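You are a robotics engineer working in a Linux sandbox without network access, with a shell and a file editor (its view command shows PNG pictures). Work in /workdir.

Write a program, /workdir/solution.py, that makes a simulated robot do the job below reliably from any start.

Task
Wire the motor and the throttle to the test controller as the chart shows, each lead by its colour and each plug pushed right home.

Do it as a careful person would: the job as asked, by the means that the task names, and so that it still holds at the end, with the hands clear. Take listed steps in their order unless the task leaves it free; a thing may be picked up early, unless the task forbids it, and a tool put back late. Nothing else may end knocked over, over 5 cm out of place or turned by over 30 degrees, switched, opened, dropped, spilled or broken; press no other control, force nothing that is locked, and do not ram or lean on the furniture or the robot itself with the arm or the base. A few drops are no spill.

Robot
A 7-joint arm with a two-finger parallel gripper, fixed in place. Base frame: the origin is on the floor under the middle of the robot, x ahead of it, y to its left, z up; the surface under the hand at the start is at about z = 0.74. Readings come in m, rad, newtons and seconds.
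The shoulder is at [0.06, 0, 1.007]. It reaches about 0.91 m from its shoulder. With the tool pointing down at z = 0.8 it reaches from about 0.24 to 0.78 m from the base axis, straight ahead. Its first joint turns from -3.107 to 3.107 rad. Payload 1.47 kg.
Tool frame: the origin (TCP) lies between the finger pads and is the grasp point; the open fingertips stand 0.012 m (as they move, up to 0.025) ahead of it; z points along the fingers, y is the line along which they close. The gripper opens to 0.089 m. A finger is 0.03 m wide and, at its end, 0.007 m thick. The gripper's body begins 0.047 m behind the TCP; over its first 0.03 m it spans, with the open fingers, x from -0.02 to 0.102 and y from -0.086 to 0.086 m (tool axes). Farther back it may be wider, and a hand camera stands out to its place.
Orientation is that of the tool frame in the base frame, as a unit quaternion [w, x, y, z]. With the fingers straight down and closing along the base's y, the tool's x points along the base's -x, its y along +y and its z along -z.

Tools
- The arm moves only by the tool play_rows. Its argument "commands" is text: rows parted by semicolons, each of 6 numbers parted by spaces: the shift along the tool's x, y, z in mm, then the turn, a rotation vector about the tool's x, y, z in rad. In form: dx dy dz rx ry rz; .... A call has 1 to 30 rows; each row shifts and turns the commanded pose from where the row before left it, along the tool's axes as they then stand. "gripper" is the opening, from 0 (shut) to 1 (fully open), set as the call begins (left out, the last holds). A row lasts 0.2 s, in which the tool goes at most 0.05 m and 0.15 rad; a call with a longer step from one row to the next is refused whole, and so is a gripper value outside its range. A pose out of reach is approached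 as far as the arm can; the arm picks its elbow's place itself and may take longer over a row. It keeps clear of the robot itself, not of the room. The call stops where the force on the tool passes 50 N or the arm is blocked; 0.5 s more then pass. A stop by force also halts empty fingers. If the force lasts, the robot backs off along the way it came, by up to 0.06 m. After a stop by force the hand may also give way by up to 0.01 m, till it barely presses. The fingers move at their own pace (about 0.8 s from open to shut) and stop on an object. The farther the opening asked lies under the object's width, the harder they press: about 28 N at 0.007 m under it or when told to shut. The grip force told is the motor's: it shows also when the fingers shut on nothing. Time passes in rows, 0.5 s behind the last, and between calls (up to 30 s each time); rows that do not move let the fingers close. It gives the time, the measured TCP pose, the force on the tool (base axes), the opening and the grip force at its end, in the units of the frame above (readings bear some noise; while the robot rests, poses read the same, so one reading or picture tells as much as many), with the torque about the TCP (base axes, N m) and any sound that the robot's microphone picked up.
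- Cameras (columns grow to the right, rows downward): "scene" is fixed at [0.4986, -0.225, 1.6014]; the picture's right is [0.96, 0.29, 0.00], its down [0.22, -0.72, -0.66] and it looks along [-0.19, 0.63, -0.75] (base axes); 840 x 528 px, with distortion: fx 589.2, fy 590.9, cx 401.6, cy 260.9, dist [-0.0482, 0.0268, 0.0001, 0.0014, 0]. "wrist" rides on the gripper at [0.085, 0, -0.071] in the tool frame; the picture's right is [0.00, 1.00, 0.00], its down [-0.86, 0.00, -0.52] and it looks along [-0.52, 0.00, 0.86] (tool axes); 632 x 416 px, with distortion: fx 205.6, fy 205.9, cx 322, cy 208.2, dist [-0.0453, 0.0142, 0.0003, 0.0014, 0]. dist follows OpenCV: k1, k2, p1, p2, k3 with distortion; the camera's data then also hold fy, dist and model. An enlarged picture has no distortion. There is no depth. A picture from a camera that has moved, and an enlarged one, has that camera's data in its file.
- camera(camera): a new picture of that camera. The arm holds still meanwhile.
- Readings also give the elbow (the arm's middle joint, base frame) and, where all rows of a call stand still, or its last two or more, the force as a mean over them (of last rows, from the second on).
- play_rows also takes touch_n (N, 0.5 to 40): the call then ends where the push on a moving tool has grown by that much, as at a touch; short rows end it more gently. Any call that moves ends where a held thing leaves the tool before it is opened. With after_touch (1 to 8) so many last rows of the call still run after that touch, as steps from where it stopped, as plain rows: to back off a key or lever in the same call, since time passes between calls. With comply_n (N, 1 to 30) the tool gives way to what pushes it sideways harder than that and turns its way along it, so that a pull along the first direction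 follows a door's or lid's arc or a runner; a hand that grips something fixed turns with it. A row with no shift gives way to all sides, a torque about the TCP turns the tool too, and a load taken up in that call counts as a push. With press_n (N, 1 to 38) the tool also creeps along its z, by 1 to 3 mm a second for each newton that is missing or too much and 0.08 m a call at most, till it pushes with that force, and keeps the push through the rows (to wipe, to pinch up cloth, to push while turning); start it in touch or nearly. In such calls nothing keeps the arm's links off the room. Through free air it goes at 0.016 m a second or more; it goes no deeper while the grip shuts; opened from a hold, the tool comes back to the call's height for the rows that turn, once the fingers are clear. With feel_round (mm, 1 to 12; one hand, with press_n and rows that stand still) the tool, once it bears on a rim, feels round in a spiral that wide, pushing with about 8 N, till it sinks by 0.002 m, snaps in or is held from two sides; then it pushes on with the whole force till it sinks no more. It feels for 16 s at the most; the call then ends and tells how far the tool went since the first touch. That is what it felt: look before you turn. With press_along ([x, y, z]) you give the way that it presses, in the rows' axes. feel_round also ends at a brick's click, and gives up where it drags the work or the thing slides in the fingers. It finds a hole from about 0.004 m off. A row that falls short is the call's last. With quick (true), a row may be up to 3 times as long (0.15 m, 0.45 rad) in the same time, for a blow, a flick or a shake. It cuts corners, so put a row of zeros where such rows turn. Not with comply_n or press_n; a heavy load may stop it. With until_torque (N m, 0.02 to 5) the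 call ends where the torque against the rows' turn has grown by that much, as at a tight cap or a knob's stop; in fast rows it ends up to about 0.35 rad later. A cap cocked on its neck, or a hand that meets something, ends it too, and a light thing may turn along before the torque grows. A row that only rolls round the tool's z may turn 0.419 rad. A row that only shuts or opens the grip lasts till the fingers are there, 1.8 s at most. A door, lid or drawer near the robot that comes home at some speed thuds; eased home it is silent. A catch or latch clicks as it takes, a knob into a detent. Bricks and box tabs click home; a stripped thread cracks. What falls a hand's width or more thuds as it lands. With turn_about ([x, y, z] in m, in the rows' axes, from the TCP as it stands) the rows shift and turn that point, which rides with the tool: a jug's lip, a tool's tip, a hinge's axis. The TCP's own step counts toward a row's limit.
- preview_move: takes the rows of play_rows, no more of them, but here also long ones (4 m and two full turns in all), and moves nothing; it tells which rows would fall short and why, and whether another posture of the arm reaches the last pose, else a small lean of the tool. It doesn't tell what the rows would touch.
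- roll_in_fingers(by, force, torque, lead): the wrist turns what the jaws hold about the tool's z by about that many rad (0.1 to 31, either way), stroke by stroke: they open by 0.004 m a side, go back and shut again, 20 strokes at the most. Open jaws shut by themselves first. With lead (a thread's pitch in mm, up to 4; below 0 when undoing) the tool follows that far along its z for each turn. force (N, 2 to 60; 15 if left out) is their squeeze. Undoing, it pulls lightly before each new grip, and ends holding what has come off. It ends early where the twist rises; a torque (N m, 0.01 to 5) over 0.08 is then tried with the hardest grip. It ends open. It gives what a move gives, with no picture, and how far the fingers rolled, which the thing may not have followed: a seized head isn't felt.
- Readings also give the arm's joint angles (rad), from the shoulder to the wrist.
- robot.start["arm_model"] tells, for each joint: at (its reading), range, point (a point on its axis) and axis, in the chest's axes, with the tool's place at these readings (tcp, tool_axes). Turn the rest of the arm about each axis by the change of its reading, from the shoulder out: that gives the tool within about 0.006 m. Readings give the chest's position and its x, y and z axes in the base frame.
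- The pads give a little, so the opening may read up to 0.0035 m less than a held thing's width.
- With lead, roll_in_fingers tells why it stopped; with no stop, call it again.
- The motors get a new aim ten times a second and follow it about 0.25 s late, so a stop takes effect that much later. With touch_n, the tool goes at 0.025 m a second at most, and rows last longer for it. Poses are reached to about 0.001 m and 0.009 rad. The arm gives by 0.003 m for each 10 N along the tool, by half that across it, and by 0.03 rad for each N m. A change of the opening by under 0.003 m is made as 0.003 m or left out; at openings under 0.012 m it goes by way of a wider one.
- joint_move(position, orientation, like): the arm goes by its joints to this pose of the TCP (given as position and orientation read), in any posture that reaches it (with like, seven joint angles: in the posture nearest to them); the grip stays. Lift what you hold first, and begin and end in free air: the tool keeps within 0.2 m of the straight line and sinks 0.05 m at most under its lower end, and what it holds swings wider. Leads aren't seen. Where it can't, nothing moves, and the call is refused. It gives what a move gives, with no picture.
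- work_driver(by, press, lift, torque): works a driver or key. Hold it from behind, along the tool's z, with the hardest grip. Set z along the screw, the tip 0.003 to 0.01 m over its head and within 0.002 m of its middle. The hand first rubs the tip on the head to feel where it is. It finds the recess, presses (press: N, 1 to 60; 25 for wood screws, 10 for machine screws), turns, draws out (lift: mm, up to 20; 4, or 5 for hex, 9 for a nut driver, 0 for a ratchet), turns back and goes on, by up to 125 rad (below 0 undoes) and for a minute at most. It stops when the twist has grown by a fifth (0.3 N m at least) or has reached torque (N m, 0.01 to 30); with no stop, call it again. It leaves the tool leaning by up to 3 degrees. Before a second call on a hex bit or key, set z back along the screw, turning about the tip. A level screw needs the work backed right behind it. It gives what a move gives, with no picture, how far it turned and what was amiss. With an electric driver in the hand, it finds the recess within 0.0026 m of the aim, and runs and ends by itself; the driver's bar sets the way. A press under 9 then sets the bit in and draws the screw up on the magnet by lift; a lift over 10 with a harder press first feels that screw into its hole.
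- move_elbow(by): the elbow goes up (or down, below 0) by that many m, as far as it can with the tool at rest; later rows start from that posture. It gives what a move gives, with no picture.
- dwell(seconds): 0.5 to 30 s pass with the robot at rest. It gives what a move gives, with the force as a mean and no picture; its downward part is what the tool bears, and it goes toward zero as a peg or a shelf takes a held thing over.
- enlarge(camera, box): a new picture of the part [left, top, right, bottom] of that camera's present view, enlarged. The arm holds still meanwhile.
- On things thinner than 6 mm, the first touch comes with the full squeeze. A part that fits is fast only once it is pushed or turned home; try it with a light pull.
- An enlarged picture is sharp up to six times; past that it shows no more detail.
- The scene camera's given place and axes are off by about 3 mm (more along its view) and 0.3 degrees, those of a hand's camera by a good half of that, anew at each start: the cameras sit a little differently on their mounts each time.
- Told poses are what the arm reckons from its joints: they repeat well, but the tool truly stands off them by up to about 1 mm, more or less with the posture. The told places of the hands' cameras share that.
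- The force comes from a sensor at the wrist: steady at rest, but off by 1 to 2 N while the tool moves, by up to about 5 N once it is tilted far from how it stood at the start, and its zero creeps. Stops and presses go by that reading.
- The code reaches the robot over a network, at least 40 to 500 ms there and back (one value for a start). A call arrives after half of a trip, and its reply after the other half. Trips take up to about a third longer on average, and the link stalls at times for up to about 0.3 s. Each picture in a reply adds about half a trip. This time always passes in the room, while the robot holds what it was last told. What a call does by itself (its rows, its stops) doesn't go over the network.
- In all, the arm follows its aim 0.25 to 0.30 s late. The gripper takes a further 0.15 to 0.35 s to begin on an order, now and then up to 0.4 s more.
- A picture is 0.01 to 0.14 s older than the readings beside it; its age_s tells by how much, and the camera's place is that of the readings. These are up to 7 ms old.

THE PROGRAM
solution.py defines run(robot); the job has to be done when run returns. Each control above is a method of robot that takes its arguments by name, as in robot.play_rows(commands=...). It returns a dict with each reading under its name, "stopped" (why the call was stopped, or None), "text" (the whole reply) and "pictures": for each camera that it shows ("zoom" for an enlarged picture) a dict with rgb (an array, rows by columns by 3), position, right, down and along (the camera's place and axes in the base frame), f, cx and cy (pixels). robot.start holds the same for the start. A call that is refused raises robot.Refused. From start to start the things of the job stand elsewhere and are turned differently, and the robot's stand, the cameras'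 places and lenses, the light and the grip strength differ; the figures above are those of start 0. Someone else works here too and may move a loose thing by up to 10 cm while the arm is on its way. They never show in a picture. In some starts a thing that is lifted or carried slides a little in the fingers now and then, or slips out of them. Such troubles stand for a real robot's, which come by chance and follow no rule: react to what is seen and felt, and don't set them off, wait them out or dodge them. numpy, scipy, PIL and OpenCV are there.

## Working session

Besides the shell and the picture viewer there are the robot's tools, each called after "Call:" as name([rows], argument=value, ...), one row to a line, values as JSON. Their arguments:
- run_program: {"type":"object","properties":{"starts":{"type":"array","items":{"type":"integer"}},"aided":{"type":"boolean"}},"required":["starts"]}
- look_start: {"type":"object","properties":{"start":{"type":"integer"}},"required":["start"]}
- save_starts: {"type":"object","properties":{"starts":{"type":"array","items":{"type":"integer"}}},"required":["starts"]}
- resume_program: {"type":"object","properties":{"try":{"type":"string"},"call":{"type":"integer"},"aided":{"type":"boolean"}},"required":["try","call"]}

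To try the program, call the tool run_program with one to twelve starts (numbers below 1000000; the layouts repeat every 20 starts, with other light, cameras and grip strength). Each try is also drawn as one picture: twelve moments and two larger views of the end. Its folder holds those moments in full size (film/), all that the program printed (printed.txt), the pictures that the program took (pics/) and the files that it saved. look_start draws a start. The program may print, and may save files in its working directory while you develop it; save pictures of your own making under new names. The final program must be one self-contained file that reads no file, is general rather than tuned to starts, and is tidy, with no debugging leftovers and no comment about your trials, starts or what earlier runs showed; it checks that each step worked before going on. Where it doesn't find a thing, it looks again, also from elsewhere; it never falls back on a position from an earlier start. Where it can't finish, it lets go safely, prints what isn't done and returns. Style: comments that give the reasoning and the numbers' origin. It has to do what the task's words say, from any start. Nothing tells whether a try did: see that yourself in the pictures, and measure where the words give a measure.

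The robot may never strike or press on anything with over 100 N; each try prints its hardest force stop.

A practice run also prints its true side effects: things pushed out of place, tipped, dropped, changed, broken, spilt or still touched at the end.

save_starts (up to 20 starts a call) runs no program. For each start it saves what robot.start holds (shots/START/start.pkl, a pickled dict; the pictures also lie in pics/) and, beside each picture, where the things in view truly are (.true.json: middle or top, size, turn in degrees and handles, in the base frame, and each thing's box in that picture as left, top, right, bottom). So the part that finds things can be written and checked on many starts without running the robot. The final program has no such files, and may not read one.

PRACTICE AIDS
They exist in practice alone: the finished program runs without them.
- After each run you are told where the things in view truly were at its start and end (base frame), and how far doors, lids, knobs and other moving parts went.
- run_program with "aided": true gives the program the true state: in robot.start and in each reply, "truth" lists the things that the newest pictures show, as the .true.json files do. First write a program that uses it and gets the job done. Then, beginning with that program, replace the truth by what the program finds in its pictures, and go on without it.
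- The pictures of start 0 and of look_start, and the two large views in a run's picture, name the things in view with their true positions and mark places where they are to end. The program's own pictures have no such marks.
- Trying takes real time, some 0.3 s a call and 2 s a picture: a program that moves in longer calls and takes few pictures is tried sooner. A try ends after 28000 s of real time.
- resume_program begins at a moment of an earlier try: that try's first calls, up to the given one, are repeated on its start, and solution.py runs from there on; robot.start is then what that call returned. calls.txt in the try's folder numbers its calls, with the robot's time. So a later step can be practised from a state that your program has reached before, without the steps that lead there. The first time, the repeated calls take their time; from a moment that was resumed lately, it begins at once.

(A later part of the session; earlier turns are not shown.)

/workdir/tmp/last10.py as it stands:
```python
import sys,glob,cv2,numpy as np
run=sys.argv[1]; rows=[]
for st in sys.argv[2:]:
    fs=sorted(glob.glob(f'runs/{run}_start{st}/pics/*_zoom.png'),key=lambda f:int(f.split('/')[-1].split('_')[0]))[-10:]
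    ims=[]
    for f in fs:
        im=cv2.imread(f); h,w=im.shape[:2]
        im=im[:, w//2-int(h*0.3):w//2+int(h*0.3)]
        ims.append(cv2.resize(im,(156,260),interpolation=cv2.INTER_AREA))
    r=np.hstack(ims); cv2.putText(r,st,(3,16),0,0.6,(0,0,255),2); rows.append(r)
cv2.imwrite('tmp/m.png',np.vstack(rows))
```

View /workdir/tmp/m1.png

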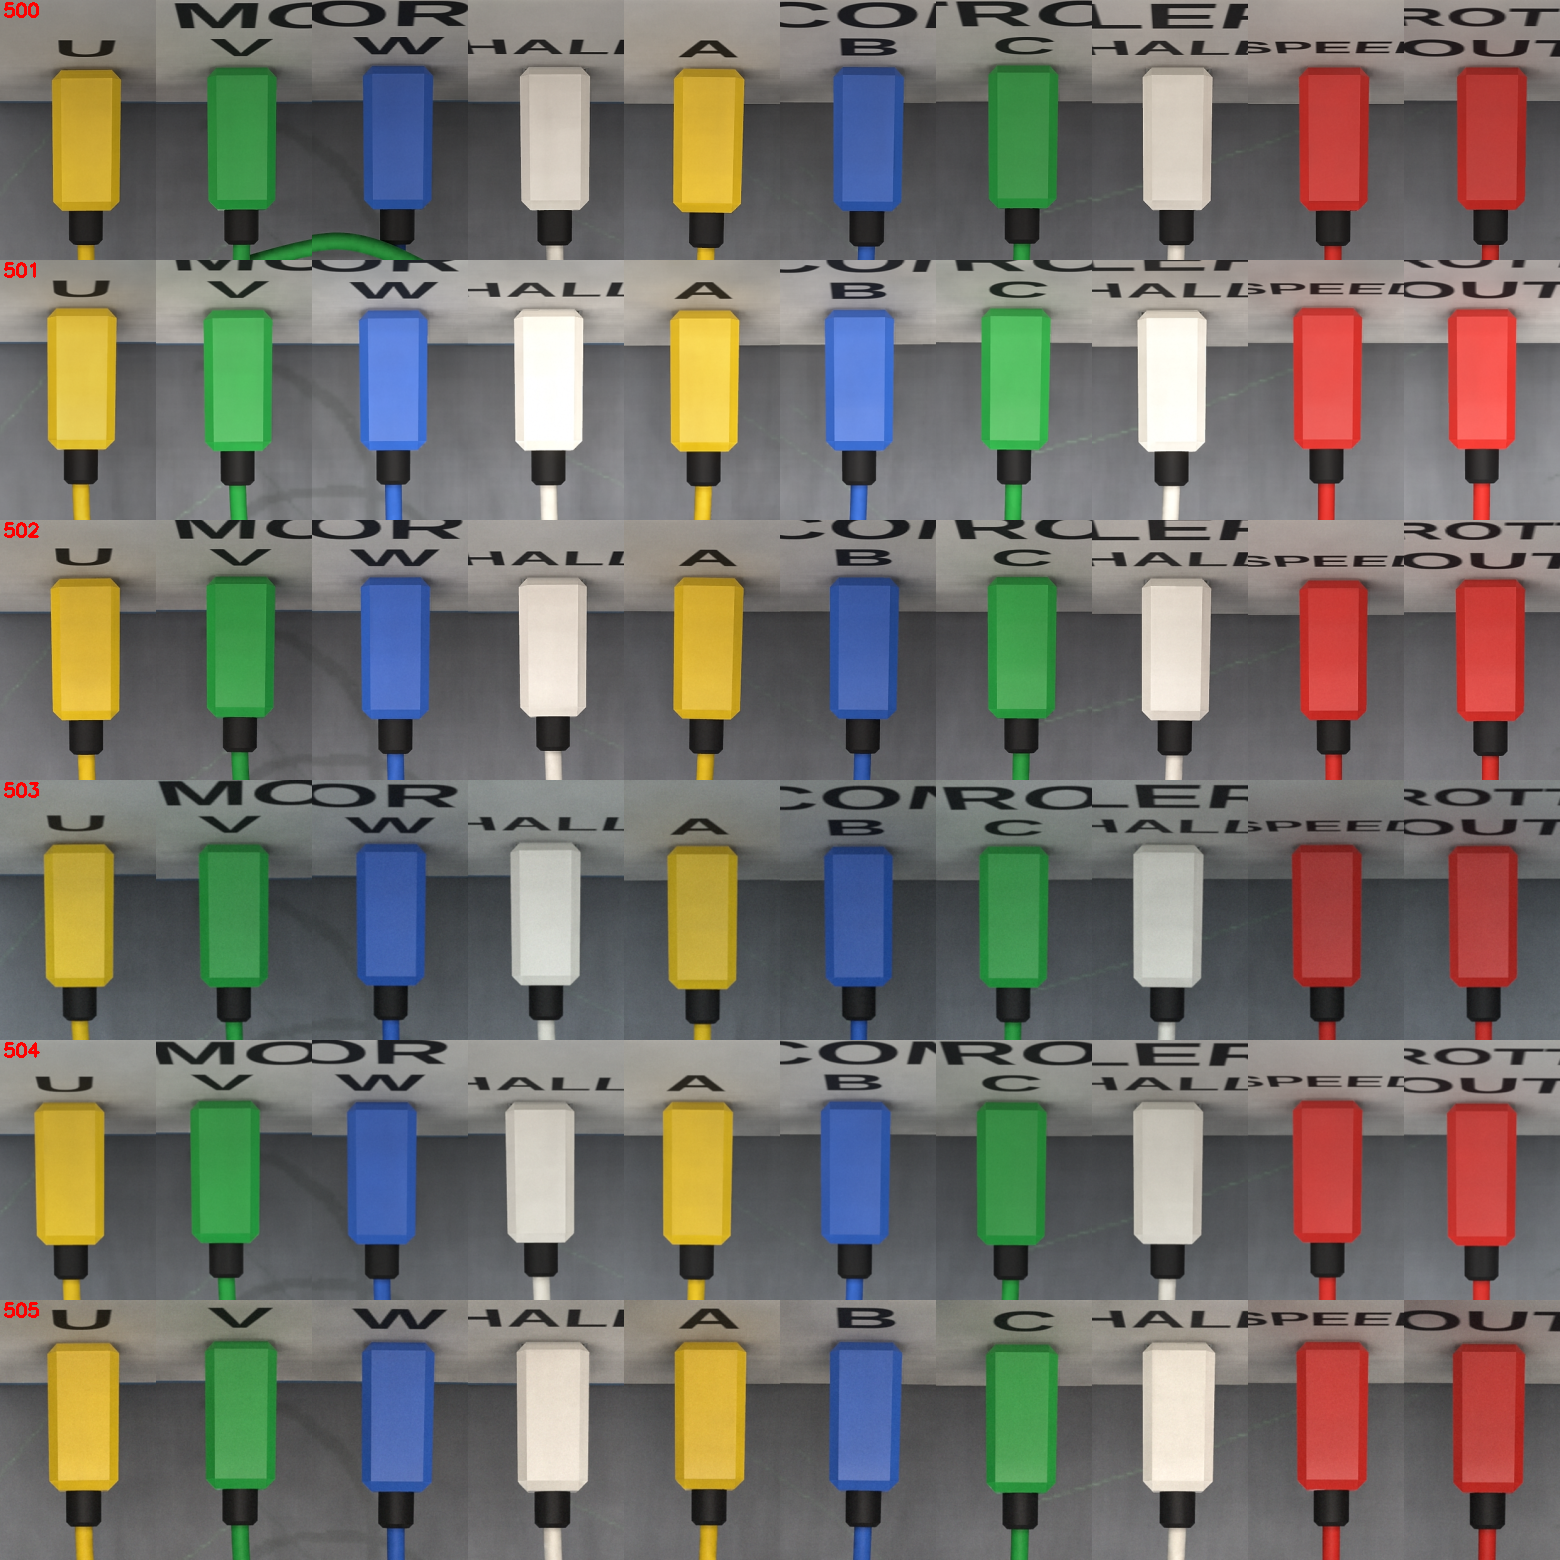

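View /workdir/tmp/m.png

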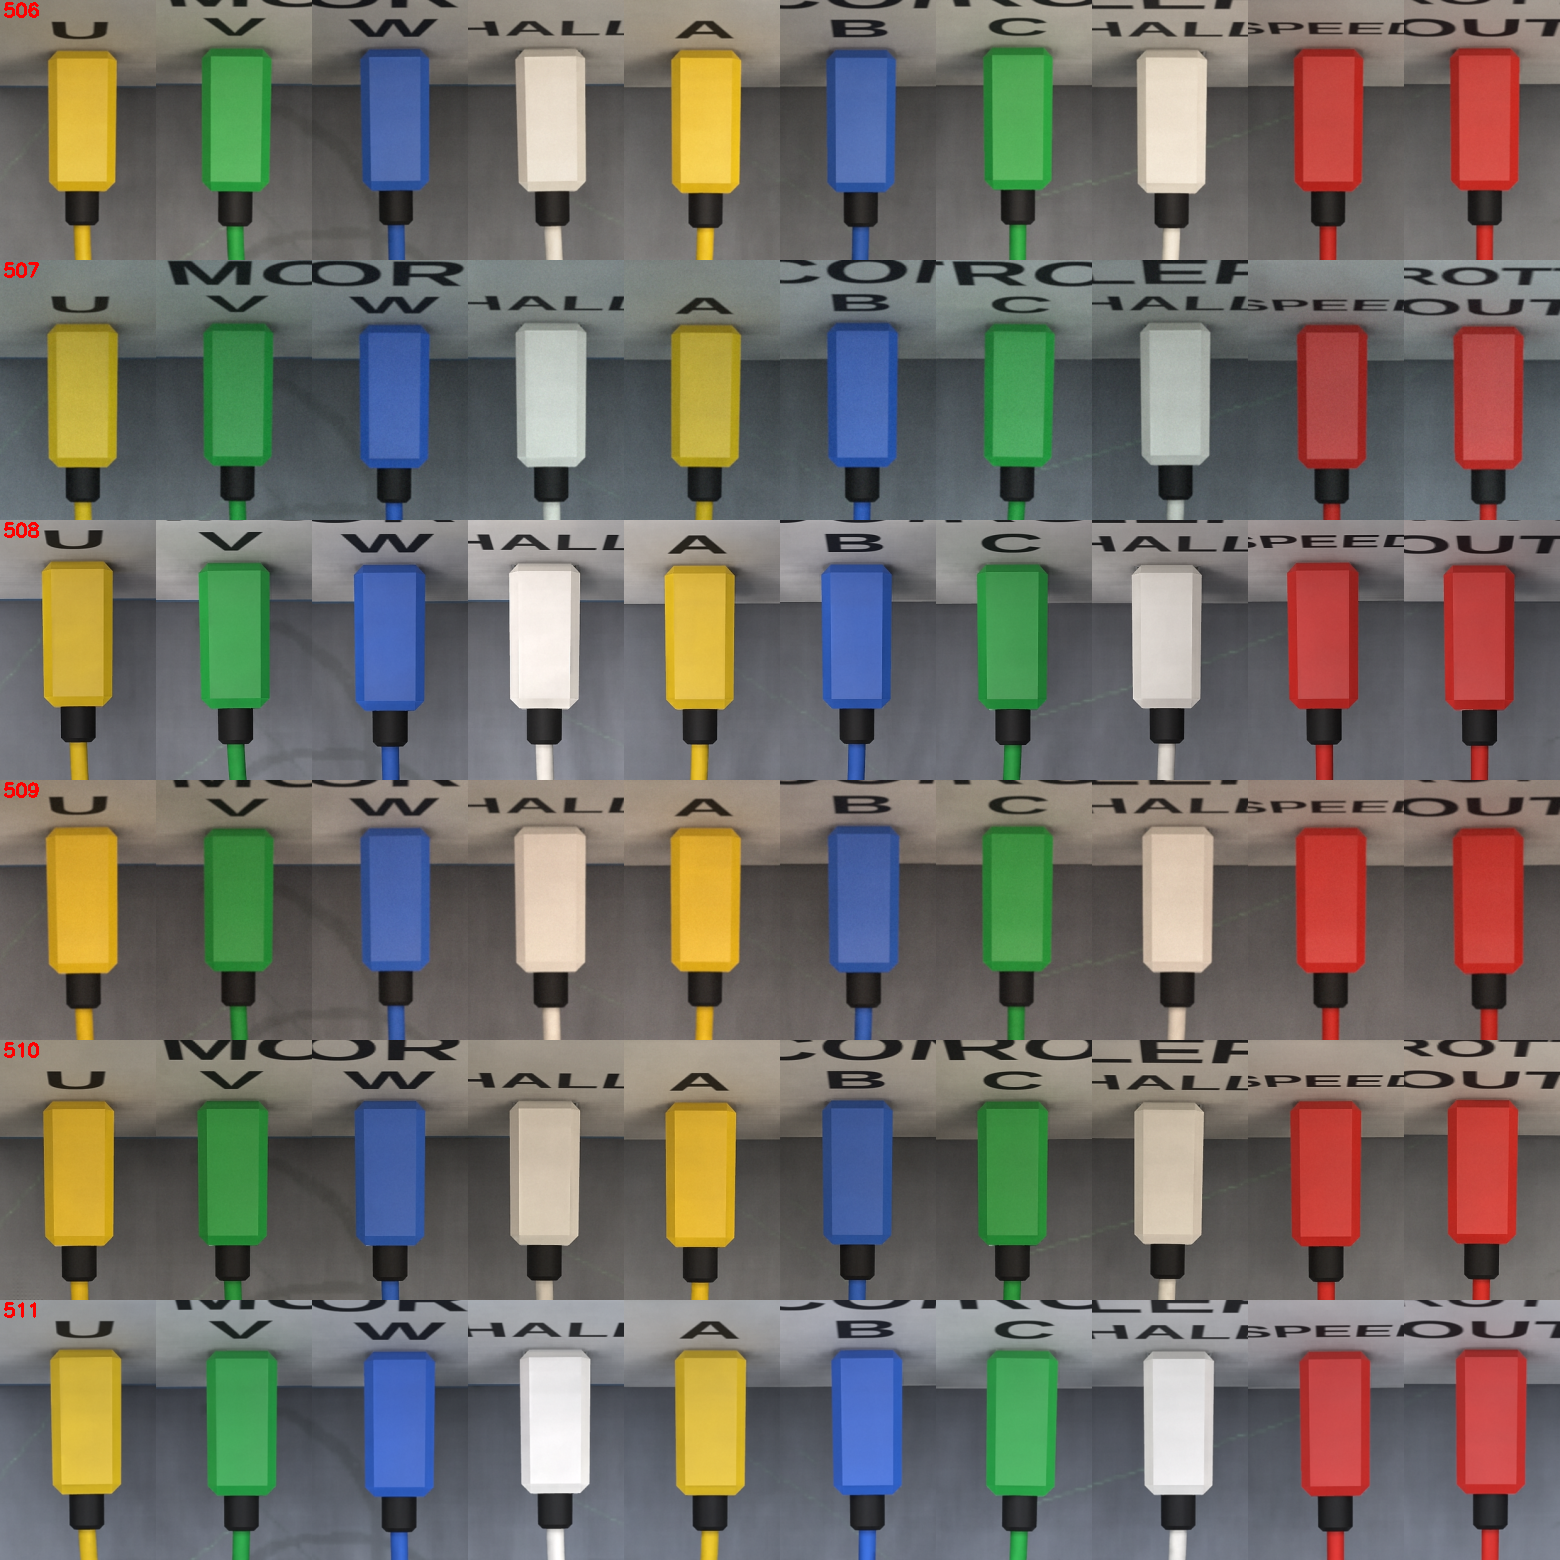

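Call:
run_program(starts=[512,513,514,515,516,517,518,519,520,522,533,536])

```text
start 512: the program ran to its end; ended at 1128 s after 638 calls; force stops 0; side effects: none; picture: runs/035_start512/film.png
truly, at the start (base frame, m): yellow lead middle [0.187, 0.443, 0.744]; yellow plug middle [0.232, 0.558, 0.747], turned -39.0 degrees; yellow plug middle [0.294, 0.506, 0.747], turned -41.0 degrees; green lead middle [0.018, 0.466, 0.743]; green plug middle [0.08, 0.573, 0.747], turned -49.0 degrees; green plug middle [0.133, 0.513, 0.747], turned -49.0 degrees; blue lead middle [0.231, 0.375, 0.744]; blue plug middle [0.323, 0.455, 0.747], turned -66.0 degrees; blue plug middle [0.356, 0.383, 0.747], turned -69.0 degrees; white lead middle [0.443, 0.18, 0.743]; white plug middle [0.453, 0.3, 0.747], turned -18.0 degrees; white plug middle [0.529, 0.276, 0.747], turned -18.0 degrees; red lead middle [0.499, 0.057, 0.743]; red plug middle [0.493, 0.183, 0.747], turned -16.0 degrees; red plug middle [0.57, 0.161, 0.747], turned -16.0 degrees
truly, at the end (base frame, m): yellow lead middle [0.197, 0.499, 0.76]; yellow plug middle [0.208, 0.634, 0.78], turned -45.0 degrees; yellow plug middle [0.352, 0.491, 0.78], turned -45.0 degrees; green lead middle [0.256, 0.445, 0.761]; green plug middle [0.239, 0.603, 0.78], turned -44.0 degrees; green plug middle [0.414, 0.429, 0.78], turned -46.0 degrees; blue lead middle [0.24, 0.451, 0.757]; blue plug middle [0.27, 0.572, 0.78], turned -45.0 degrees; blue plug middle [0.383, 0.46, 0.78], turned -45.0 degrees; white lead middle [0.296, 0.397, 0.76]; white plug middle [0.303, 0.542, 0.78], turned -45.0 degrees; white plug middle [0.446, 0.399, 0.78], turned -45.0 degrees; red lead middle [0.424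, 0.256, 0.76]; red plug middle [0.478, 0.368, 0.78], turned -45.0 degrees; red plug middle [0.539, 0.306, 0.78], turned -45.0 degrees
Trying again: neither the yellow plug nor its cord can be taken.
Trying again: neither the yellow plug nor its cord can be taken.
Trying again: neither the yellow plug nor its cord can be taken.
All ten plugs are home.

start 513: the program ran to its end; ended at 1016 s after 586 calls; force stops 0; side effects: none; picture: runs/035_start513/film.png
truly, at the start (base frame, m): yellow lead middle [0.286, 0.436, 0.743]; yellow plug middle [0.366, 0.53, 0.747], turned -59.0 degrees; yellow plug middle [0.407, 0.461, 0.747], turned -59.0 degrees; green lead middle [0.225, 0.622, 0.743]; green plug middle [0.258, 0.741, 0.747], turned -34.0 degrees; green plug middle [0.324, 0.696, 0.747], turned -34.0 degrees; blue lead middle [0.385, 0.375, 0.743]; blue plug middle [0.478, 0.456, 0.747], turned -67.0 degrees; blue plug middle [0.508, 0.382, 0.747], turned -67.0 degrees; white lead middle [0.514, 0.202, 0.743]; white plug middle [0.585, 0.304, 0.747], turned -54.0 degrees; white plug middle [0.633, 0.24, 0.747], turned -54.0 degrees; red lead middle [0.777, 0.145, 0.743]; red plug middle [0.798, 0.269, 0.747], turned -28.0 degrees; red plug middle [0.868, 0.231, 0.747], turned -28.0 degrees
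truly, at the end (base frame, m): yellow lead middle [0.347, 0.487, 0.759]; yellow plug middle [0.35, 0.634, 0.78], turned -45.0 degrees; yellow plug middle [0.493, 0.491, 0.78], turned -45.0 degrees; green lead middle [0.396, 0.448, 0.764]; green plug middle [0.381, 0.603, 0.78], turned -45.0 degrees; green plug middle [0.555, 0.429, 0.78], turned -45.0 degrees; blue lead middle [0.389, 0.438, 0.758]; blue plug middle [0.412, 0.572, 0.78], turned -45.0 degrees; blue plug middle [0.524, 0.46, 0.78], turned -45.0 degrees; white lead middle [0.44, 0.393, 0.76]; white plug middle [0.444, 0.542, 0.78], turned -44.0 degrees; white plug middle [0.588, 0.399, 0.78], turned -45.0 degrees; red lead middle [0.567, 0.254, 0.759]; red plug middle [0.619, 0.368, 0.78], turned -45.0 degrees; red plug middle [0.681, 0.306, 0.78], turned -45.0 degrees; wiring chart middle [0.837, 0.62, 0.928], turned -48.0 degrees
All ten plugs are home.

start 514: the program ran to its end; ended at 1085 s after 541 calls; force stops 0; side effects: none; picture: runs/035_start514/film.png
truly, at the start (base frame, m): yellow lead middle [0.271, 0.322, 0.743]; yellow plug middle [0.282, 0.445, 0.747], turned -24.0 degrees; yellow plug middle [0.355, 0.413, 0.747], turned -24.0 degrees; green lead middle [0.161, 0.442, 0.743]; green plug middle [0.194, 0.561, 0.747], turned -35.0 degrees; green plug middle [0.26, 0.516, 0.747], turned -35.0 degrees; blue lead middle [0.373, 0.274, 0.743]; blue plug middle [0.461, 0.361, 0.747], turned -64.0 degrees; blue plug middle [0.496, 0.289, 0.747], turned -64.0 degrees; white lead middle [0.476, 0.174, 0.743]; white plug middle [0.55, 0.275, 0.747], turned -55.0 degrees; white plug middle [0.596, 0.209, 0.747], turned -55.0 degrees; red lead middle [0.633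, -0.055, 0.743]; red plug middle [0.608, 0.069, 0.747], turned -7.0 degrees; red plug middle [0.688, 0.059, 0.747], turned -7.0 degrees
truly, at the end (base frame, m): yellow lead middle [0.313, 0.379, 0.759]; yellow plug middle [0.314, 0.528, 0.78], turned -45.0 degrees; yellow plug middle [0.458, 0.385, 0.78], turned -45.0 degrees; green lead middle [0.361, 0.34, 0.764]; green plug middle [0.345, 0.497, 0.78], turned -45.0 degrees; green plug middle [0.52, 0.323, 0.78], turned -45.0 degrees; blue lead middle [0.355, 0.331, 0.757]; blue plug middle [0.376, 0.466, 0.78], turned -44.0 degrees; blue plug middle [0.489, 0.354, 0.78], turned -45.0 degrees; white lead middle [0.404, 0.287, 0.761]; white plug middle [0.409, 0.436, 0.78], turned -44.0 degrees; white plug middle [0.552, 0.293, 0.78], turned -45.0 degrees; red lead middle [0.53, 0.15, 0.759]; red plug middle [0.584, 0.262, 0.78], turned -45.0 degrees; red plug middle [0.645, 0.2, 0.779], turned -45.0 degrees
All ten plugs are home.

start 515: the program ran to its end; ended at 1144 s after 562 calls; force stops 0; side effects: none; picture: runs/035_start515/film.png
truly, at the start (base frame, m): yellow lead middle [0.178, 0.466, 0.743]; yellow plug middle [0.265, 0.553, 0.747], turned -64.0 degrees; yellow plug middle [0.301, 0.482, 0.747], turned -64.0 degrees; green lead middle [0.129, 0.574, 0.743]; green plug middle [0.131, 0.697, 0.747], turned -20.0 degrees; green plug middle [0.206, 0.67, 0.747], turned -20.0 degrees; blue lead middle [0.268, 0.267, 0.743]; blue plug middle [0.328, 0.375, 0.747], turned -48.0 degrees; blue plug middle [0.382, 0.316, 0.747], turned -48.0 degrees; white lead middle [0.346, 0.209, 0.743]; white plug middle [0.428, 0.304, 0.747], turned -59.0 degrees; white plug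 middle [0.469, 0.235, 0.747], turned -59.0 degrees; red lead middle [0.513, 0.118, 0.743]; red plug middle [0.58, 0.224, 0.747], turned -50.0 degrees; red plug middle [0.63, 0.163, 0.747], turned -50.0 degrees
truly, at the end (base frame, m): yellow lead middle [0.241, 0.451, 0.759]; yellow plug middle [0.244, 0.599, 0.78], turned -45.0 degrees; yellow plug middle [0.387, 0.455, 0.78], turned -45.0 degrees; green lead middle [0.29, 0.412, 0.764]; green plug middle [0.275, 0.568, 0.78], turned -45.0 degrees; green plug middle [0.449, 0.393, 0.78], turned -45.0 degrees; blue lead middle [0.283, 0.402, 0.759]; blue plug middle [0.306, 0.537, 0.78], turned -45.0 degrees; blue plug middle [0.418, 0.424, 0.78], turned -45.0 degrees; white lead middle [0.333, 0.358, 0.761]; white plug middle [0.338, 0.507, 0.78], turned -44.0 degrees; white plug middle [0.482, 0.363, 0.78], turned -45.0 degrees; red lead middle [0.459, 0.221, 0.76]; red plug middle [0.513, 0.332, 0.78], turned -45.0 degrees; red plug middle [0.575, 0.271, 0.78], turned -45.0 degrees
All ten plugs are home.

start 516: the program ran to its end; ended at 960 s after 563 calls; force stops 0; side effects: none; picture: runs/035_start516/film.png
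truly, at the start (base frame, m): yellow lead middle [0.162, 0.395, 0.743]; yellow plug middle [0.205, 0.511, 0.747], turned -40.0 degrees; yellow plug middle [0.267, 0.46, 0.747], turned -40.0 degrees; green lead middle [0.074, 0.623, 0.743]; green plug middle [0.143, 0.726, 0.747], turned -52.0 degrees; green plug middle [0.191, 0.662, 0.747], turned -52.0 degrees; blue lead middle [0.316, 0.309, 0.743]; blue plug middle [0.4, 0.4, 0.747], turned -62.0 degrees; blue plug middle [0.438, 0.33, 0.747], turned -62.0 degrees; white lead middle [0.465, 0.147, 0.744]; white plug middle [0.493, 0.274, 0.747], turned -24.0 degrees; white plug middle [0.561, 0.223, 0.747], turned -32.0 degrees; red lead middle [0.546, 0.094, 0.743]; red plug middle [0.62, 0.195, 0.747], turned -52.0 degrees; red plug middle [0.667, 0.132, 0.747], turned -56.0 degrees; wiring chart middle [0.706, 0.6, 0.928], turned -41.0 degrees
truly, at the end (base frame, m): yellow lead middle [0.241, 0.451, 0.759]; yellow plug middle [0.244, 0.599, 0.78], turned -45.0 degrees; yellow plug middle [0.387, 0.455, 0.78], turned -45.0 degrees; green lead middle [0.289, 0.414, 0.763]; green plug middle [0.275, 0.568, 0.78], turned -45.0 degrees; green plug middle [0.449, 0.393, 0.78], turned -45.0 degrees; blue lead middle [0.282, 0.404, 0.758]; blue plug middle [0.306, 0.537, 0.78], turned -45.0 degrees; blue plug middle [0.418, 0.424, 0.78], turned -45.0 degrees; white lead middle [0.335, 0.357, 0.76]; white plug middle [0.338, 0.507, 0.78], turned -44.0 degrees; white plug middle [0.482, 0.363, 0.78], turned -45.0 degrees; red lead middle [0.459, 0.221, 0.76]; red plug middle [0.513, 0.332, 0.78], turned -45.0 degrees; red plug middle [0.575, 0.271, 0.78], turned -45.0 degrees; wiring chart middle [0.706,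 0.6, 0.928], turned -41.0 degrees
All ten plugs are home.

start 517: the program ran to its end; ended at 1358 s after 739 calls; force stops 0; side effects: none; picture: runs/035_start517/film.png
truly, at the start (base frame, m): yellow lead middle [0.153, 0.412, 0.743]; yellow plug middle [0.183, 0.531, 0.747], turned -32.0 degrees; yellow plug middle [0.251, 0.488, 0.747], turned -33.0 degrees; green lead middle [0.014, 0.706, 0.743]; green plug middle [0.116, 0.775, 0.747], turned -74.0 degrees; green plug middle [0.138, 0.698, 0.747], turned -74.0 degrees; blue lead middle [0.187, 0.406, 0.744]; blue plug middle [0.298, 0.467, 0.747], turned -77.0 degrees; blue plug middle [0.307, 0.385, 0.747], turned -81.0 degrees; white lead middle [0.412, 0.208, 0.743]; white plug middle [0.395, 0.332, 0.747], turned -11.0 degrees; white plug middle [0.473, 0.317, 0.747], turned -11.0 degrees; red lead middle [0.476, 0.044, 0.743]; red plug middle [0.471, 0.169, 0.747], turned -16.0 degrees; red plug middle [0.548, 0.147, 0.747], turned -16.0 degrees
truly, at the end (base frame, m): yellow lead middle [0.204, 0.488, 0.758]; yellow plug middle [0.208, 0.634, 0.78], turned -45.0 degrees; yellow plug middle [0.352, 0.491, 0.78], turned -45.0 degrees; green lead middle [0.255, 0.447, 0.767]; green plug middle [0.239, 0.603, 0.78], turned -45.0 degrees; green plug middle [0.414, 0.428, 0.78], turned -45.0 degrees; blue lead middle [0.265, 0.439, 0.774]; blue plug middle [0.27, 0.571, 0.78], turned -45.0 degrees; blue plug middle [0.383, 0.46, 0.78], turned -45.0 degrees; white lead middle [0.298, 0.393, 0.76]; white plug middle [0.303, 0.542, 0.78], turned -45.0 degrees; white plug middle [0.446, 0.399, 0.78], turned -45.0 degrees; red lead middle [0.424, 0.256, 0.76]; red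 plug middle [0.478, 0.368, 0.78], turned -45.0 degrees; red plug middle [0.539, 0.306, 0.78], turned -45.0 degrees; wiring chart middle [0.698, 0.595, 0.928], turned -51.0 degrees
Trying again: the yellow cord isn't where it was seen.
Trying again: the yellow cord isn't where it was seen.
Trying again: the fingers didn't close on the yellow cord alone.
All ten plugs are home.

start 518: the program ran to its end; ended at 956 s after 536 calls; force stops 0; side effects: none; picture: runs/035_start518/film.png
truly, at the start (base frame, m): yellow lead middle [0.394, 0.142, 0.743]; yellow plug middle [0.522, 0.174, 0.747], turned -120.0 degrees; yellow plug middle [0.482, 0.104, 0.747], turned -120.0 degrees; green lead middle [0.3, 0.229, 0.743]; green plug middle [0.423, 0.246, 0.747], turned -101.0 degrees; green plug middle [0.408, 0.168, 0.747], turned -101.0 degrees; blue lead middle [0.382, -0.042, 0.743]; blue plug middle [0.479, 0.033, 0.747], turned -68.0 degrees; blue plug middle [0.507, -0.042, 0.747], turned -74.0 degrees; white lead middle [0.341, -0.139, 0.743]; white plug middle [0.461, -0.123, 0.747], turned -103.0 degrees; white plug middle [0.454, -0.199, 0.747], turned -106.0 degrees; red lead middle [0.365, -0.303, 0.743]; red plug middle [0.491, -0.315, 0.747], turned -114.0 degrees; red plug middle [0.458, -0.388, 0.747], turned -114.0 degrees
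truly, at the end (base frame, m): yellow lead middle [0.449, 0.078, 0.761]; yellow plug middle [0.546, 0.201, 0.78], turned -90.0 degrees; yellow plug middle [0.546, -0.002, 0.78], turned -90.0 degrees; green lead middle [0.446, 0.033, 0.762]; green plug middle [0.546, 0.157, 0.78], turned -90.0 degrees; green plug middle [0.546, -0.09, 0.78], turned -91.0 degrees; blue lead middle [0.435, 0.032, 0.757]; blue plug middle [0.546, 0.113, 0.78], turned -90.0 degrees; blue plug middle [0.546, -0.046, 0.78], turned -90.0 degrees; white lead middle [0.439, -0.032, 0.761]; white plug middle [0.547, 0.069, 0.78], turned -90.0 degrees; white plug middle [0.547, -0.134, 0.78], turned -90.0 degrees; red lead middle [0.431, -0.219, 0.76]; red plug middle [0.548, -0.178, 0.78], turned -90.0 degrees; red plug middle [0.548, -0.265, 0.78], turned -90.0 degrees; wiring chart middle [0.868, -0.221, 0.928], turned -84.0 degrees
All ten plugs are home.

start 519: the program ran to its end; ended at 1104 s after 698 calls; force stops 0; side effects: none; picture: runs/035_start519/film.png
truly, at the start (base frame, m): yellow lead middle [0.307, 0.326, 0.743]; yellow plug middle [0.338, 0.443, 0.747], turned -34.0 degrees; yellow plug middle [0.406, 0.404, 0.747], turned -36.0 degrees; green lead middle [0.274, 0.562, 0.743]; green plug middle [0.26, 0.685, 0.747], turned -12.0 degrees; green plug middle [0.338, 0.668, 0.747], turned -12.0 degrees; blue lead middle [0.375, 0.38, 0.743]; blue plug middle [0.467, 0.465, 0.747], turned -62.0 degrees; blue plug middle [0.498, 0.39, 0.747], turned -63.0 degrees; white lead middle [0.473, 0.288, 0.743]; white plug middle [0.578, 0.356, 0.747], turned -76.0 degrees; white plug middle [0.598, 0.279, 0.747], turned -76.0 degrees; red lead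 middle [0.835, 0.145, 0.743]; red plug middle [0.808, 0.268, 0.747], turned -6.0 degrees; red plug middle [0.888, 0.26, 0.747], turned -6.0 degrees
truly, at the end (base frame, m): yellow lead middle [0.398, 0.445, 0.765]; yellow plug middle [0.385, 0.599, 0.78], turned -45.0 degrees; yellow plug middle [0.528, 0.455, 0.78], turned -45.0 degrees; green lead middle [0.43, 0.413, 0.765]; green plug middle [0.416, 0.568, 0.78], turned -45.0 degrees; green plug middle [0.591, 0.393, 0.78], turned -45.0 degrees; blue lead middle [0.426, 0.401, 0.758]; blue plug middle [0.447, 0.537, 0.78], turned -45.0 degrees; blue plug middle [0.56, 0.424, 0.78], turned -45.0 degrees; white lead middle [0.475, 0.358, 0.761]; white plug middle [0.479, 0.507, 0.78], turned -45.0 degrees; white plug middle [0.623, 0.363, 0.78], turned -45.0 degrees; red lead middle [0.601, 0.221, 0.76]; red plug middle [0.654, 0.332, 0.78], turned -45.0 degrees; red plug middle [0.716, 0.271, 0.78], turned -45.0 degrees; wiring chart middle [0.927, 0.503, 0.928], turned -42.0 degrees
All ten plugs are home.

start 520: the program ran to its end; ended at 1203 s after 708 calls; force stops 0; side effects: none; picture: runs/035_start520/film.png
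truly, at the start (base frame, m): yellow lead middle [0.158, 0.416, 0.743]; yellow plug middle [0.151, 0.54, 0.747], turned -16.0 degrees; yellow plug middle [0.228, 0.518, 0.747], turned -16.0 degrees; green lead middle [0.08, 0.54, 0.743]; green plug middle [0.106, 0.66, 0.747], turned -31.0 degrees; green plug middle [0.175, 0.619, 0.747], turned -31.0 degrees; blue lead middle [0.259, 0.378, 0.746]; blue plug middle [0.327, 0.479, 0.747], turned -55.0 degrees; blue plug middle [0.373, 0.414, 0.747], turned -55.0 degrees; white lead middle [0.279, 0.252, 0.743]; white plug middle [0.324, 0.369, 0.747], turned -40.0 degrees; white plug middle [0.386, 0.317, 0.747], turned -40.0 degrees; red lead middle [0.445, 0.135, 0.743]; red plug middle [0.514, 0.24, 0.747], turned -52.0 degrees; red plug middle [0.564, 0.177, 0.747], turned -52.0 degrees
truly, at the end (base frame, m): yellow lead middle [0.168, 0.523, 0.758]; yellow plug middle [0.173, 0.669, 0.779], turned -44.0 degrees; yellow plug middle [0.316, 0.526, 0.78], turned -45.0 degrees; green lead middle [0.236, 0.478, 0.768]; green plug middle [0.204, 0.638, 0.78], turned -45.0 degrees; green plug middle [0.379, 0.464, 0.78], turned -45.0 degrees; blue lead middle [0.215, 0.474, 0.762]; blue plug middle [0.235, 0.607, 0.78], turned -45.0 degrees; blue plug middle [0.347, 0.495, 0.78], turned -45.0 degrees; white lead middle [0.262, 0.429, 0.76]; white plug middle [0.267, 0.578, 0.78], turned -45.0 degrees; white plug middle [0.411, 0.434, 0.78], turned -45.0 degrees; red lead middle [0.388, 0.292, 0.76]; red plug middle [0.442, 0.403, 0.78], turned -45.0 degrees; red plug middle [0.504, 0.342, 0.78], turned -45.0 degrees; wiring chart middle [0.583, 0.694, 0.928], turned -48.0 degrees
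Trying again: something lies beside the green plug.
Trying again: the green plug doesn't go into V.
All ten plugs are home.

start 522: the program ran to its end; ended at 1057 s after 629 calls; force stops 0; side effects: none; picture: runs/035_start522/film.png
truly, at the start (base frame, m): yellow lead middle [0.342, 0.313, 0.744]; yellow plug middle [0.462, 0.285, 0.747], turned -122.0 degrees; yellow plug middle [0.42, 0.217, 0.747], turned -122.0 degrees; green lead middle [0.436, 0.42, 0.743]; green plug middle [0.551, 0.466, 0.747], turned -87.0 degrees; green plug middle [0.555, 0.387, 0.747], turned -86.0 degrees; blue lead middle [0.386, 0.237, 0.743]; blue plug middle [0.509, 0.226, 0.747], turned -114.0 degrees; blue plug middle [0.476, 0.153, 0.747], turned -114.0 degrees; white lead middle [0.307, 0.021, 0.743]; white plug middle [0.416, 0.082, 0.747], turned -79.0 degrees; white plug middle [0.431, 0.004, 0.747], turned -79.0 degrees; red lead middle [0.381, -0.208, 0.743]; red plug middle [0.485, -0.138, 0.747], turned -74.0 degrees; red plug middle [0.507, -0.215, 0.747], turned -74.0 degrees
truly, at the end (base frame, m): yellow lead middle [0.439, 0.252, 0.761]; yellow plug middle [0.546, 0.351, 0.78], turned -90.0 degrees; yellow plug middle [0.546, 0.148, 0.78], turned -90.0 degrees; green lead middle [0.446, 0.185, 0.764]; green plug middle [0.546, 0.307, 0.78], turned -90.0 degrees; green plug middle [0.546, 0.06, 0.78], turned -90.0 degrees; blue lead middle [0.435, 0.182, 0.758]; blue plug middle [0.546, 0.263, 0.78], turned -90.0 degrees; blue plug middle [0.546, 0.104, 0.78], turned -90.0 degrees; white lead middle [0.439, 0.118, 0.762]; white plug middle [0.547, 0.219, 0.78], turned -90.0 degrees; white plug middle [0.547, 0.016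, 0.78], turned -91.0 degrees; red lead middle [0.431, -0.069, 0.76]; red plug middle [0.548, -0.028, 0.78], turned -90.0 degrees; red plug middle [0.548, -0.115, 0.78], turned -90.0 degrees; wiring chart middle [0.858, 0.006, 0.928], turned -95.0 degrees
All ten plugs are home.

start 533: the program ran to its end; ended at 992 s after 593 calls; force stops 0; side effects: none; picture: runs/035_start533/film.png
truly, at the start (base frame, m): yellow lead middle [0.286, 0.436, 0.743]; yellow plug middle [0.366, 0.53, 0.747], turned -59.0 degrees; yellow plug middle [0.407, 0.461, 0.747], turned -59.0 degrees; green lead middle [0.225, 0.622, 0.743]; green plug middle [0.258, 0.741, 0.747], turned -34.0 degrees; green plug middle [0.324, 0.696, 0.747], turned -34.0 degrees; blue lead middle [0.385, 0.375, 0.743]; blue plug middle [0.478, 0.456, 0.747], turned -67.0 degrees; blue plug middle [0.508, 0.382, 0.747], turned -67.0 degrees; white lead middle [0.514, 0.202, 0.743]; white plug middle [0.585, 0.304, 0.747], turned -54.0 degrees; white plug middle [0.633, 0.24, 0.747], turned -54.0 degrees; red lead middle [0.777, 0.145, 0.743]; red plug middle [0.798, 0.269, 0.747], turned -28.0 degrees; red plug middle [0.868, 0.231, 0.747], turned -28.0 degrees
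truly, at the end (base frame, m): yellow lead middle [0.347, 0.486, 0.759]; yellow plug middle [0.35, 0.634, 0.78], turned -45.0 degrees; yellow plug middle [0.493, 0.491, 0.78], turned -45.0 degrees; green lead middle [0.396, 0.448, 0.764]; green plug middle [0.381, 0.603, 0.78], turned -45.0 degrees; green plug middle [0.555, 0.429, 0.78], turned -45.0 degrees; blue lead middle [0.389, 0.438, 0.758]; blue plug middle [0.412, 0.572, 0.78], turned -45.0 degrees; blue plug middle [0.524, 0.46, 0.78], turned -45.0 degrees; white lead middle [0.44, 0.393, 0.76]; white plug middle [0.444, 0.542, 0.78], turned -44.0 degrees; white plug middle [0.588, 0.399, 0.78], turned -45.0 degrees; red lead middle [0.567, 0.254, 0.759]; red plug middle [0.619, 0.368, 0.78], turned -45.0 degrees; red plug middle [0.681, 0.306, 0.78], turned -45.0 degrees; wiring chart middle [0.837, 0.62, 0.928], turned -48.0 degrees
All ten plugs are home.

start 536: the program ran to its end; ended at 993 s after 596 calls; force stops 0; side effects: none; picture: runs/035_start536/film.png
truly, at the start (base frame, m): yellow lead middle [0.162, 0.395, 0.743]; yellow plug middle [0.205, 0.511, 0.747], turned -40.0 degrees; yellow plug middle [0.267, 0.46, 0.747], turned -40.0 degrees; green lead middle [0.074, 0.623, 0.743]; green plug middle [0.143, 0.726, 0.747], turned -52.0 degrees; green plug middle [0.191, 0.662, 0.747], turned -52.0 degrees; blue lead middle [0.316, 0.309, 0.743]; blue plug middle [0.4, 0.4, 0.747], turned -62.0 degrees; blue plug middle [0.438, 0.33, 0.747], turned -62.0 degrees; white lead middle [0.465, 0.147, 0.744]; white plug middle [0.493, 0.274, 0.747], turned -24.0 degrees; white plug middle [0.561, 0.223, 0.747], turned -32.0 degrees; red lead middle [0.546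, 0.094, 0.743]; red plug middle [0.62, 0.195, 0.747], turned -52.0 degrees; red plug middle [0.667, 0.132, 0.747], turned -56.0 degrees
truly, at the end (base frame, m): yellow lead middle [0.24, 0.452, 0.759]; yellow plug middle [0.244, 0.599, 0.78], turned -45.0 degrees; yellow plug middle [0.387, 0.455, 0.78], turned -45.0 degrees; green lead middle [0.289, 0.414, 0.763]; green plug middle [0.275, 0.568, 0.78], turned -45.0 degrees; green plug middle [0.449, 0.393, 0.78], turned -45.0 degrees; blue lead middle [0.282, 0.403, 0.758]; blue plug middle [0.306, 0.537, 0.78], turned -45.0 degrees; blue plug middle [0.418, 0.424, 0.78], turned -45.0 degrees; white lead middle [0.335, 0.357, 0.76]; white plug middle [0.338, 0.507, 0.78], turned -45.0 degrees; white plug middle [0.482, 0.363, 0.78], turned -45.0 degrees; red lead middle [0.459, 0.221, 0.76]; red plug middle [0.513, 0.333, 0.78], turned -45.0 degrees; red plug middle [0.575, 0.271, 0.78], turned -45.0 degrees; wiring chart middle [0.706, 0.6, 0.928], turned -41.0 degrees
Trying again: the green lead couldn't be carried on.
All ten plugs are home.
```

```bash
cd /workdir
sed -i 's/(156,260)/(96,160)/' tmp/last10.py; python3 tmp/last10.py 035 512 513 514 515 516 517 518 519 520 522 533 536; cat replay.py; cat pic.py; cat build.sh; cat mkresume.py
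```

```text
# replay(run,start,hook): runs the try's own solution.py against its logged replies; hook(ns) may patch it first.
from dev import *
class Refused(Exception): pass
class End(BaseException): pass
def replay(run,start,hook,upto=None):
    L=load(run,start); src=open(folder(run,start)+'/solution.py').read().split('# ---- development logger')[0]
    ns={'say':lambda *a:None,'print':lambda *a:None}; exec(compile(src,'sol','exec'),ns)
    class Rb:
        n=0; k=0
        def __getattr__(s,name):
            def call(**kw):
                s.k+=1
                if s.k>=len(L) or (upto and s.n>=upto): raise End
                nm,kw0,o=L[s.k]; assert nm==name,(s.k,nm,name)
                if isinstance(o,str): raise Refused(o)
                s.n+=1; return o
            return call
    rb=Rb(); rb.start=L[0][2]; rb.Refused=Refused; ns['rb']=rb
    hook(ns)
    try: ns['run'](rb)
    except End: pass
    return ns
def pack(p): return (p.colour,p.at,p.axes,p.support,p.under)
# pic.py RUN START COLS SCALE call... : the first picture at or after each call number, in tmp/m.png
import sys; from dev import *
run,start,cols,scale=int(sys.argv[1]),int(sys.argv[2]),int(sys.argv[3]),float(sys.argv[4])
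L=[e for e in load(run,start) if isinstance(e[2],dict)]; ims=[]
for c in sys.argv[5:]:
    c=int(c)
    while not L[c][2].get('pictures'): c+=1
    p=list(L[c][2]['pictures'].values())[0]; im=np.array(p['rgb'])[...,::-1]
    im=cv2.resize(im,(int(632*scale),int(416*scale)),interpolation=cv2.INTER_AREA)
    cv2.putText(im,'#%d'%c,(4,16),0,.55,(0,255,255),2); ims.append(im)
while len(ims)%cols: ims.append(ims[0]*0)
cv2.imwrite('tmp/m.png',np.vstack([np.hstack(ims[i:i+cols]) for i in range(0,len(ims),cols)]))
#!/bin/sh
cat src/[a-y]_*.py src/z_log.py > solution.py && python3 -m py_compile solution.py && python3 -m pyflakes solution.py 2>/dev/null | grep -v "'say'"
# mkresume.py RUN:START:CALL ... : appends to the built solution.py a harness that restores the state of whichever
# of these moments it is resumed from, confirms unconfirmed sockets, and goes on with wire.
import sys,re; sys.path.insert(0,'.')
from dev import *
import pickle,os
from replay import replay
ALL=[]
for a in sys.argv[1:]:
    run,st,call=map(int,a.split(':'))
    cache='tmp/state2_%d_%d_%d.pkl'%(run,st,call)
    if not os.path.exists(cache):
        box={}
        def hook(ns):
            i=ns['Job'].__init__
            def init(self,r): i(self,r); box['j']=self
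            ns['Job'].__init__=init
        try: replay(run,st,hook,call)
        except BaseException as e: print('replay',repr(e))
        j=box['j']
        pickle.dump(dict(at=j.arm.at.tolist(),row=(j.row.origin.tolist(),float(j.row.yaw)),seated=dict(j.seated),confirmed=sorted(j.confirmed),wiring=j.wiring,eye=j.arm.eye_error.tolist(),grey=j.grey.tolist()),open(cache,'wb'))
    ALL.append(pickle.load(open(cache,'rb'))); print(a,ALL[-1]['seated'],ALL[-1]['confirmed'])
s=open('solution.py').read()
s=s.replace('\n# ---- development logger','''
ALL=%r
def prepare(self):
    S=min(ALL,key=lambda S:np.linalg.norm(self.arm.at-S['at']))
    self.row=Row(*S['row']); self.seated=S['seated']; self.confirmed=set(S['confirmed']); self.wiring=S['wiring']; self.arm.eye_error=np.array(S['eye']); self.grey=np.array(S['grey'],np.float32)
    self.among_leads=True
    self.let_go()
    for name in set(self.seated)-self.confirmed: self.confirm(name)
Job.prepare=prepare
_run0=run
def run(robot):
    o=robot.play_rows(commands='0 0 0 0 0 0'); o['pictures']=robot.camera(camera='wrist')['pictures']; robot.start=o
    _run0(robot)
# ---- development logger'''%(ALL,))
open('solution.py','w').write(s)
```

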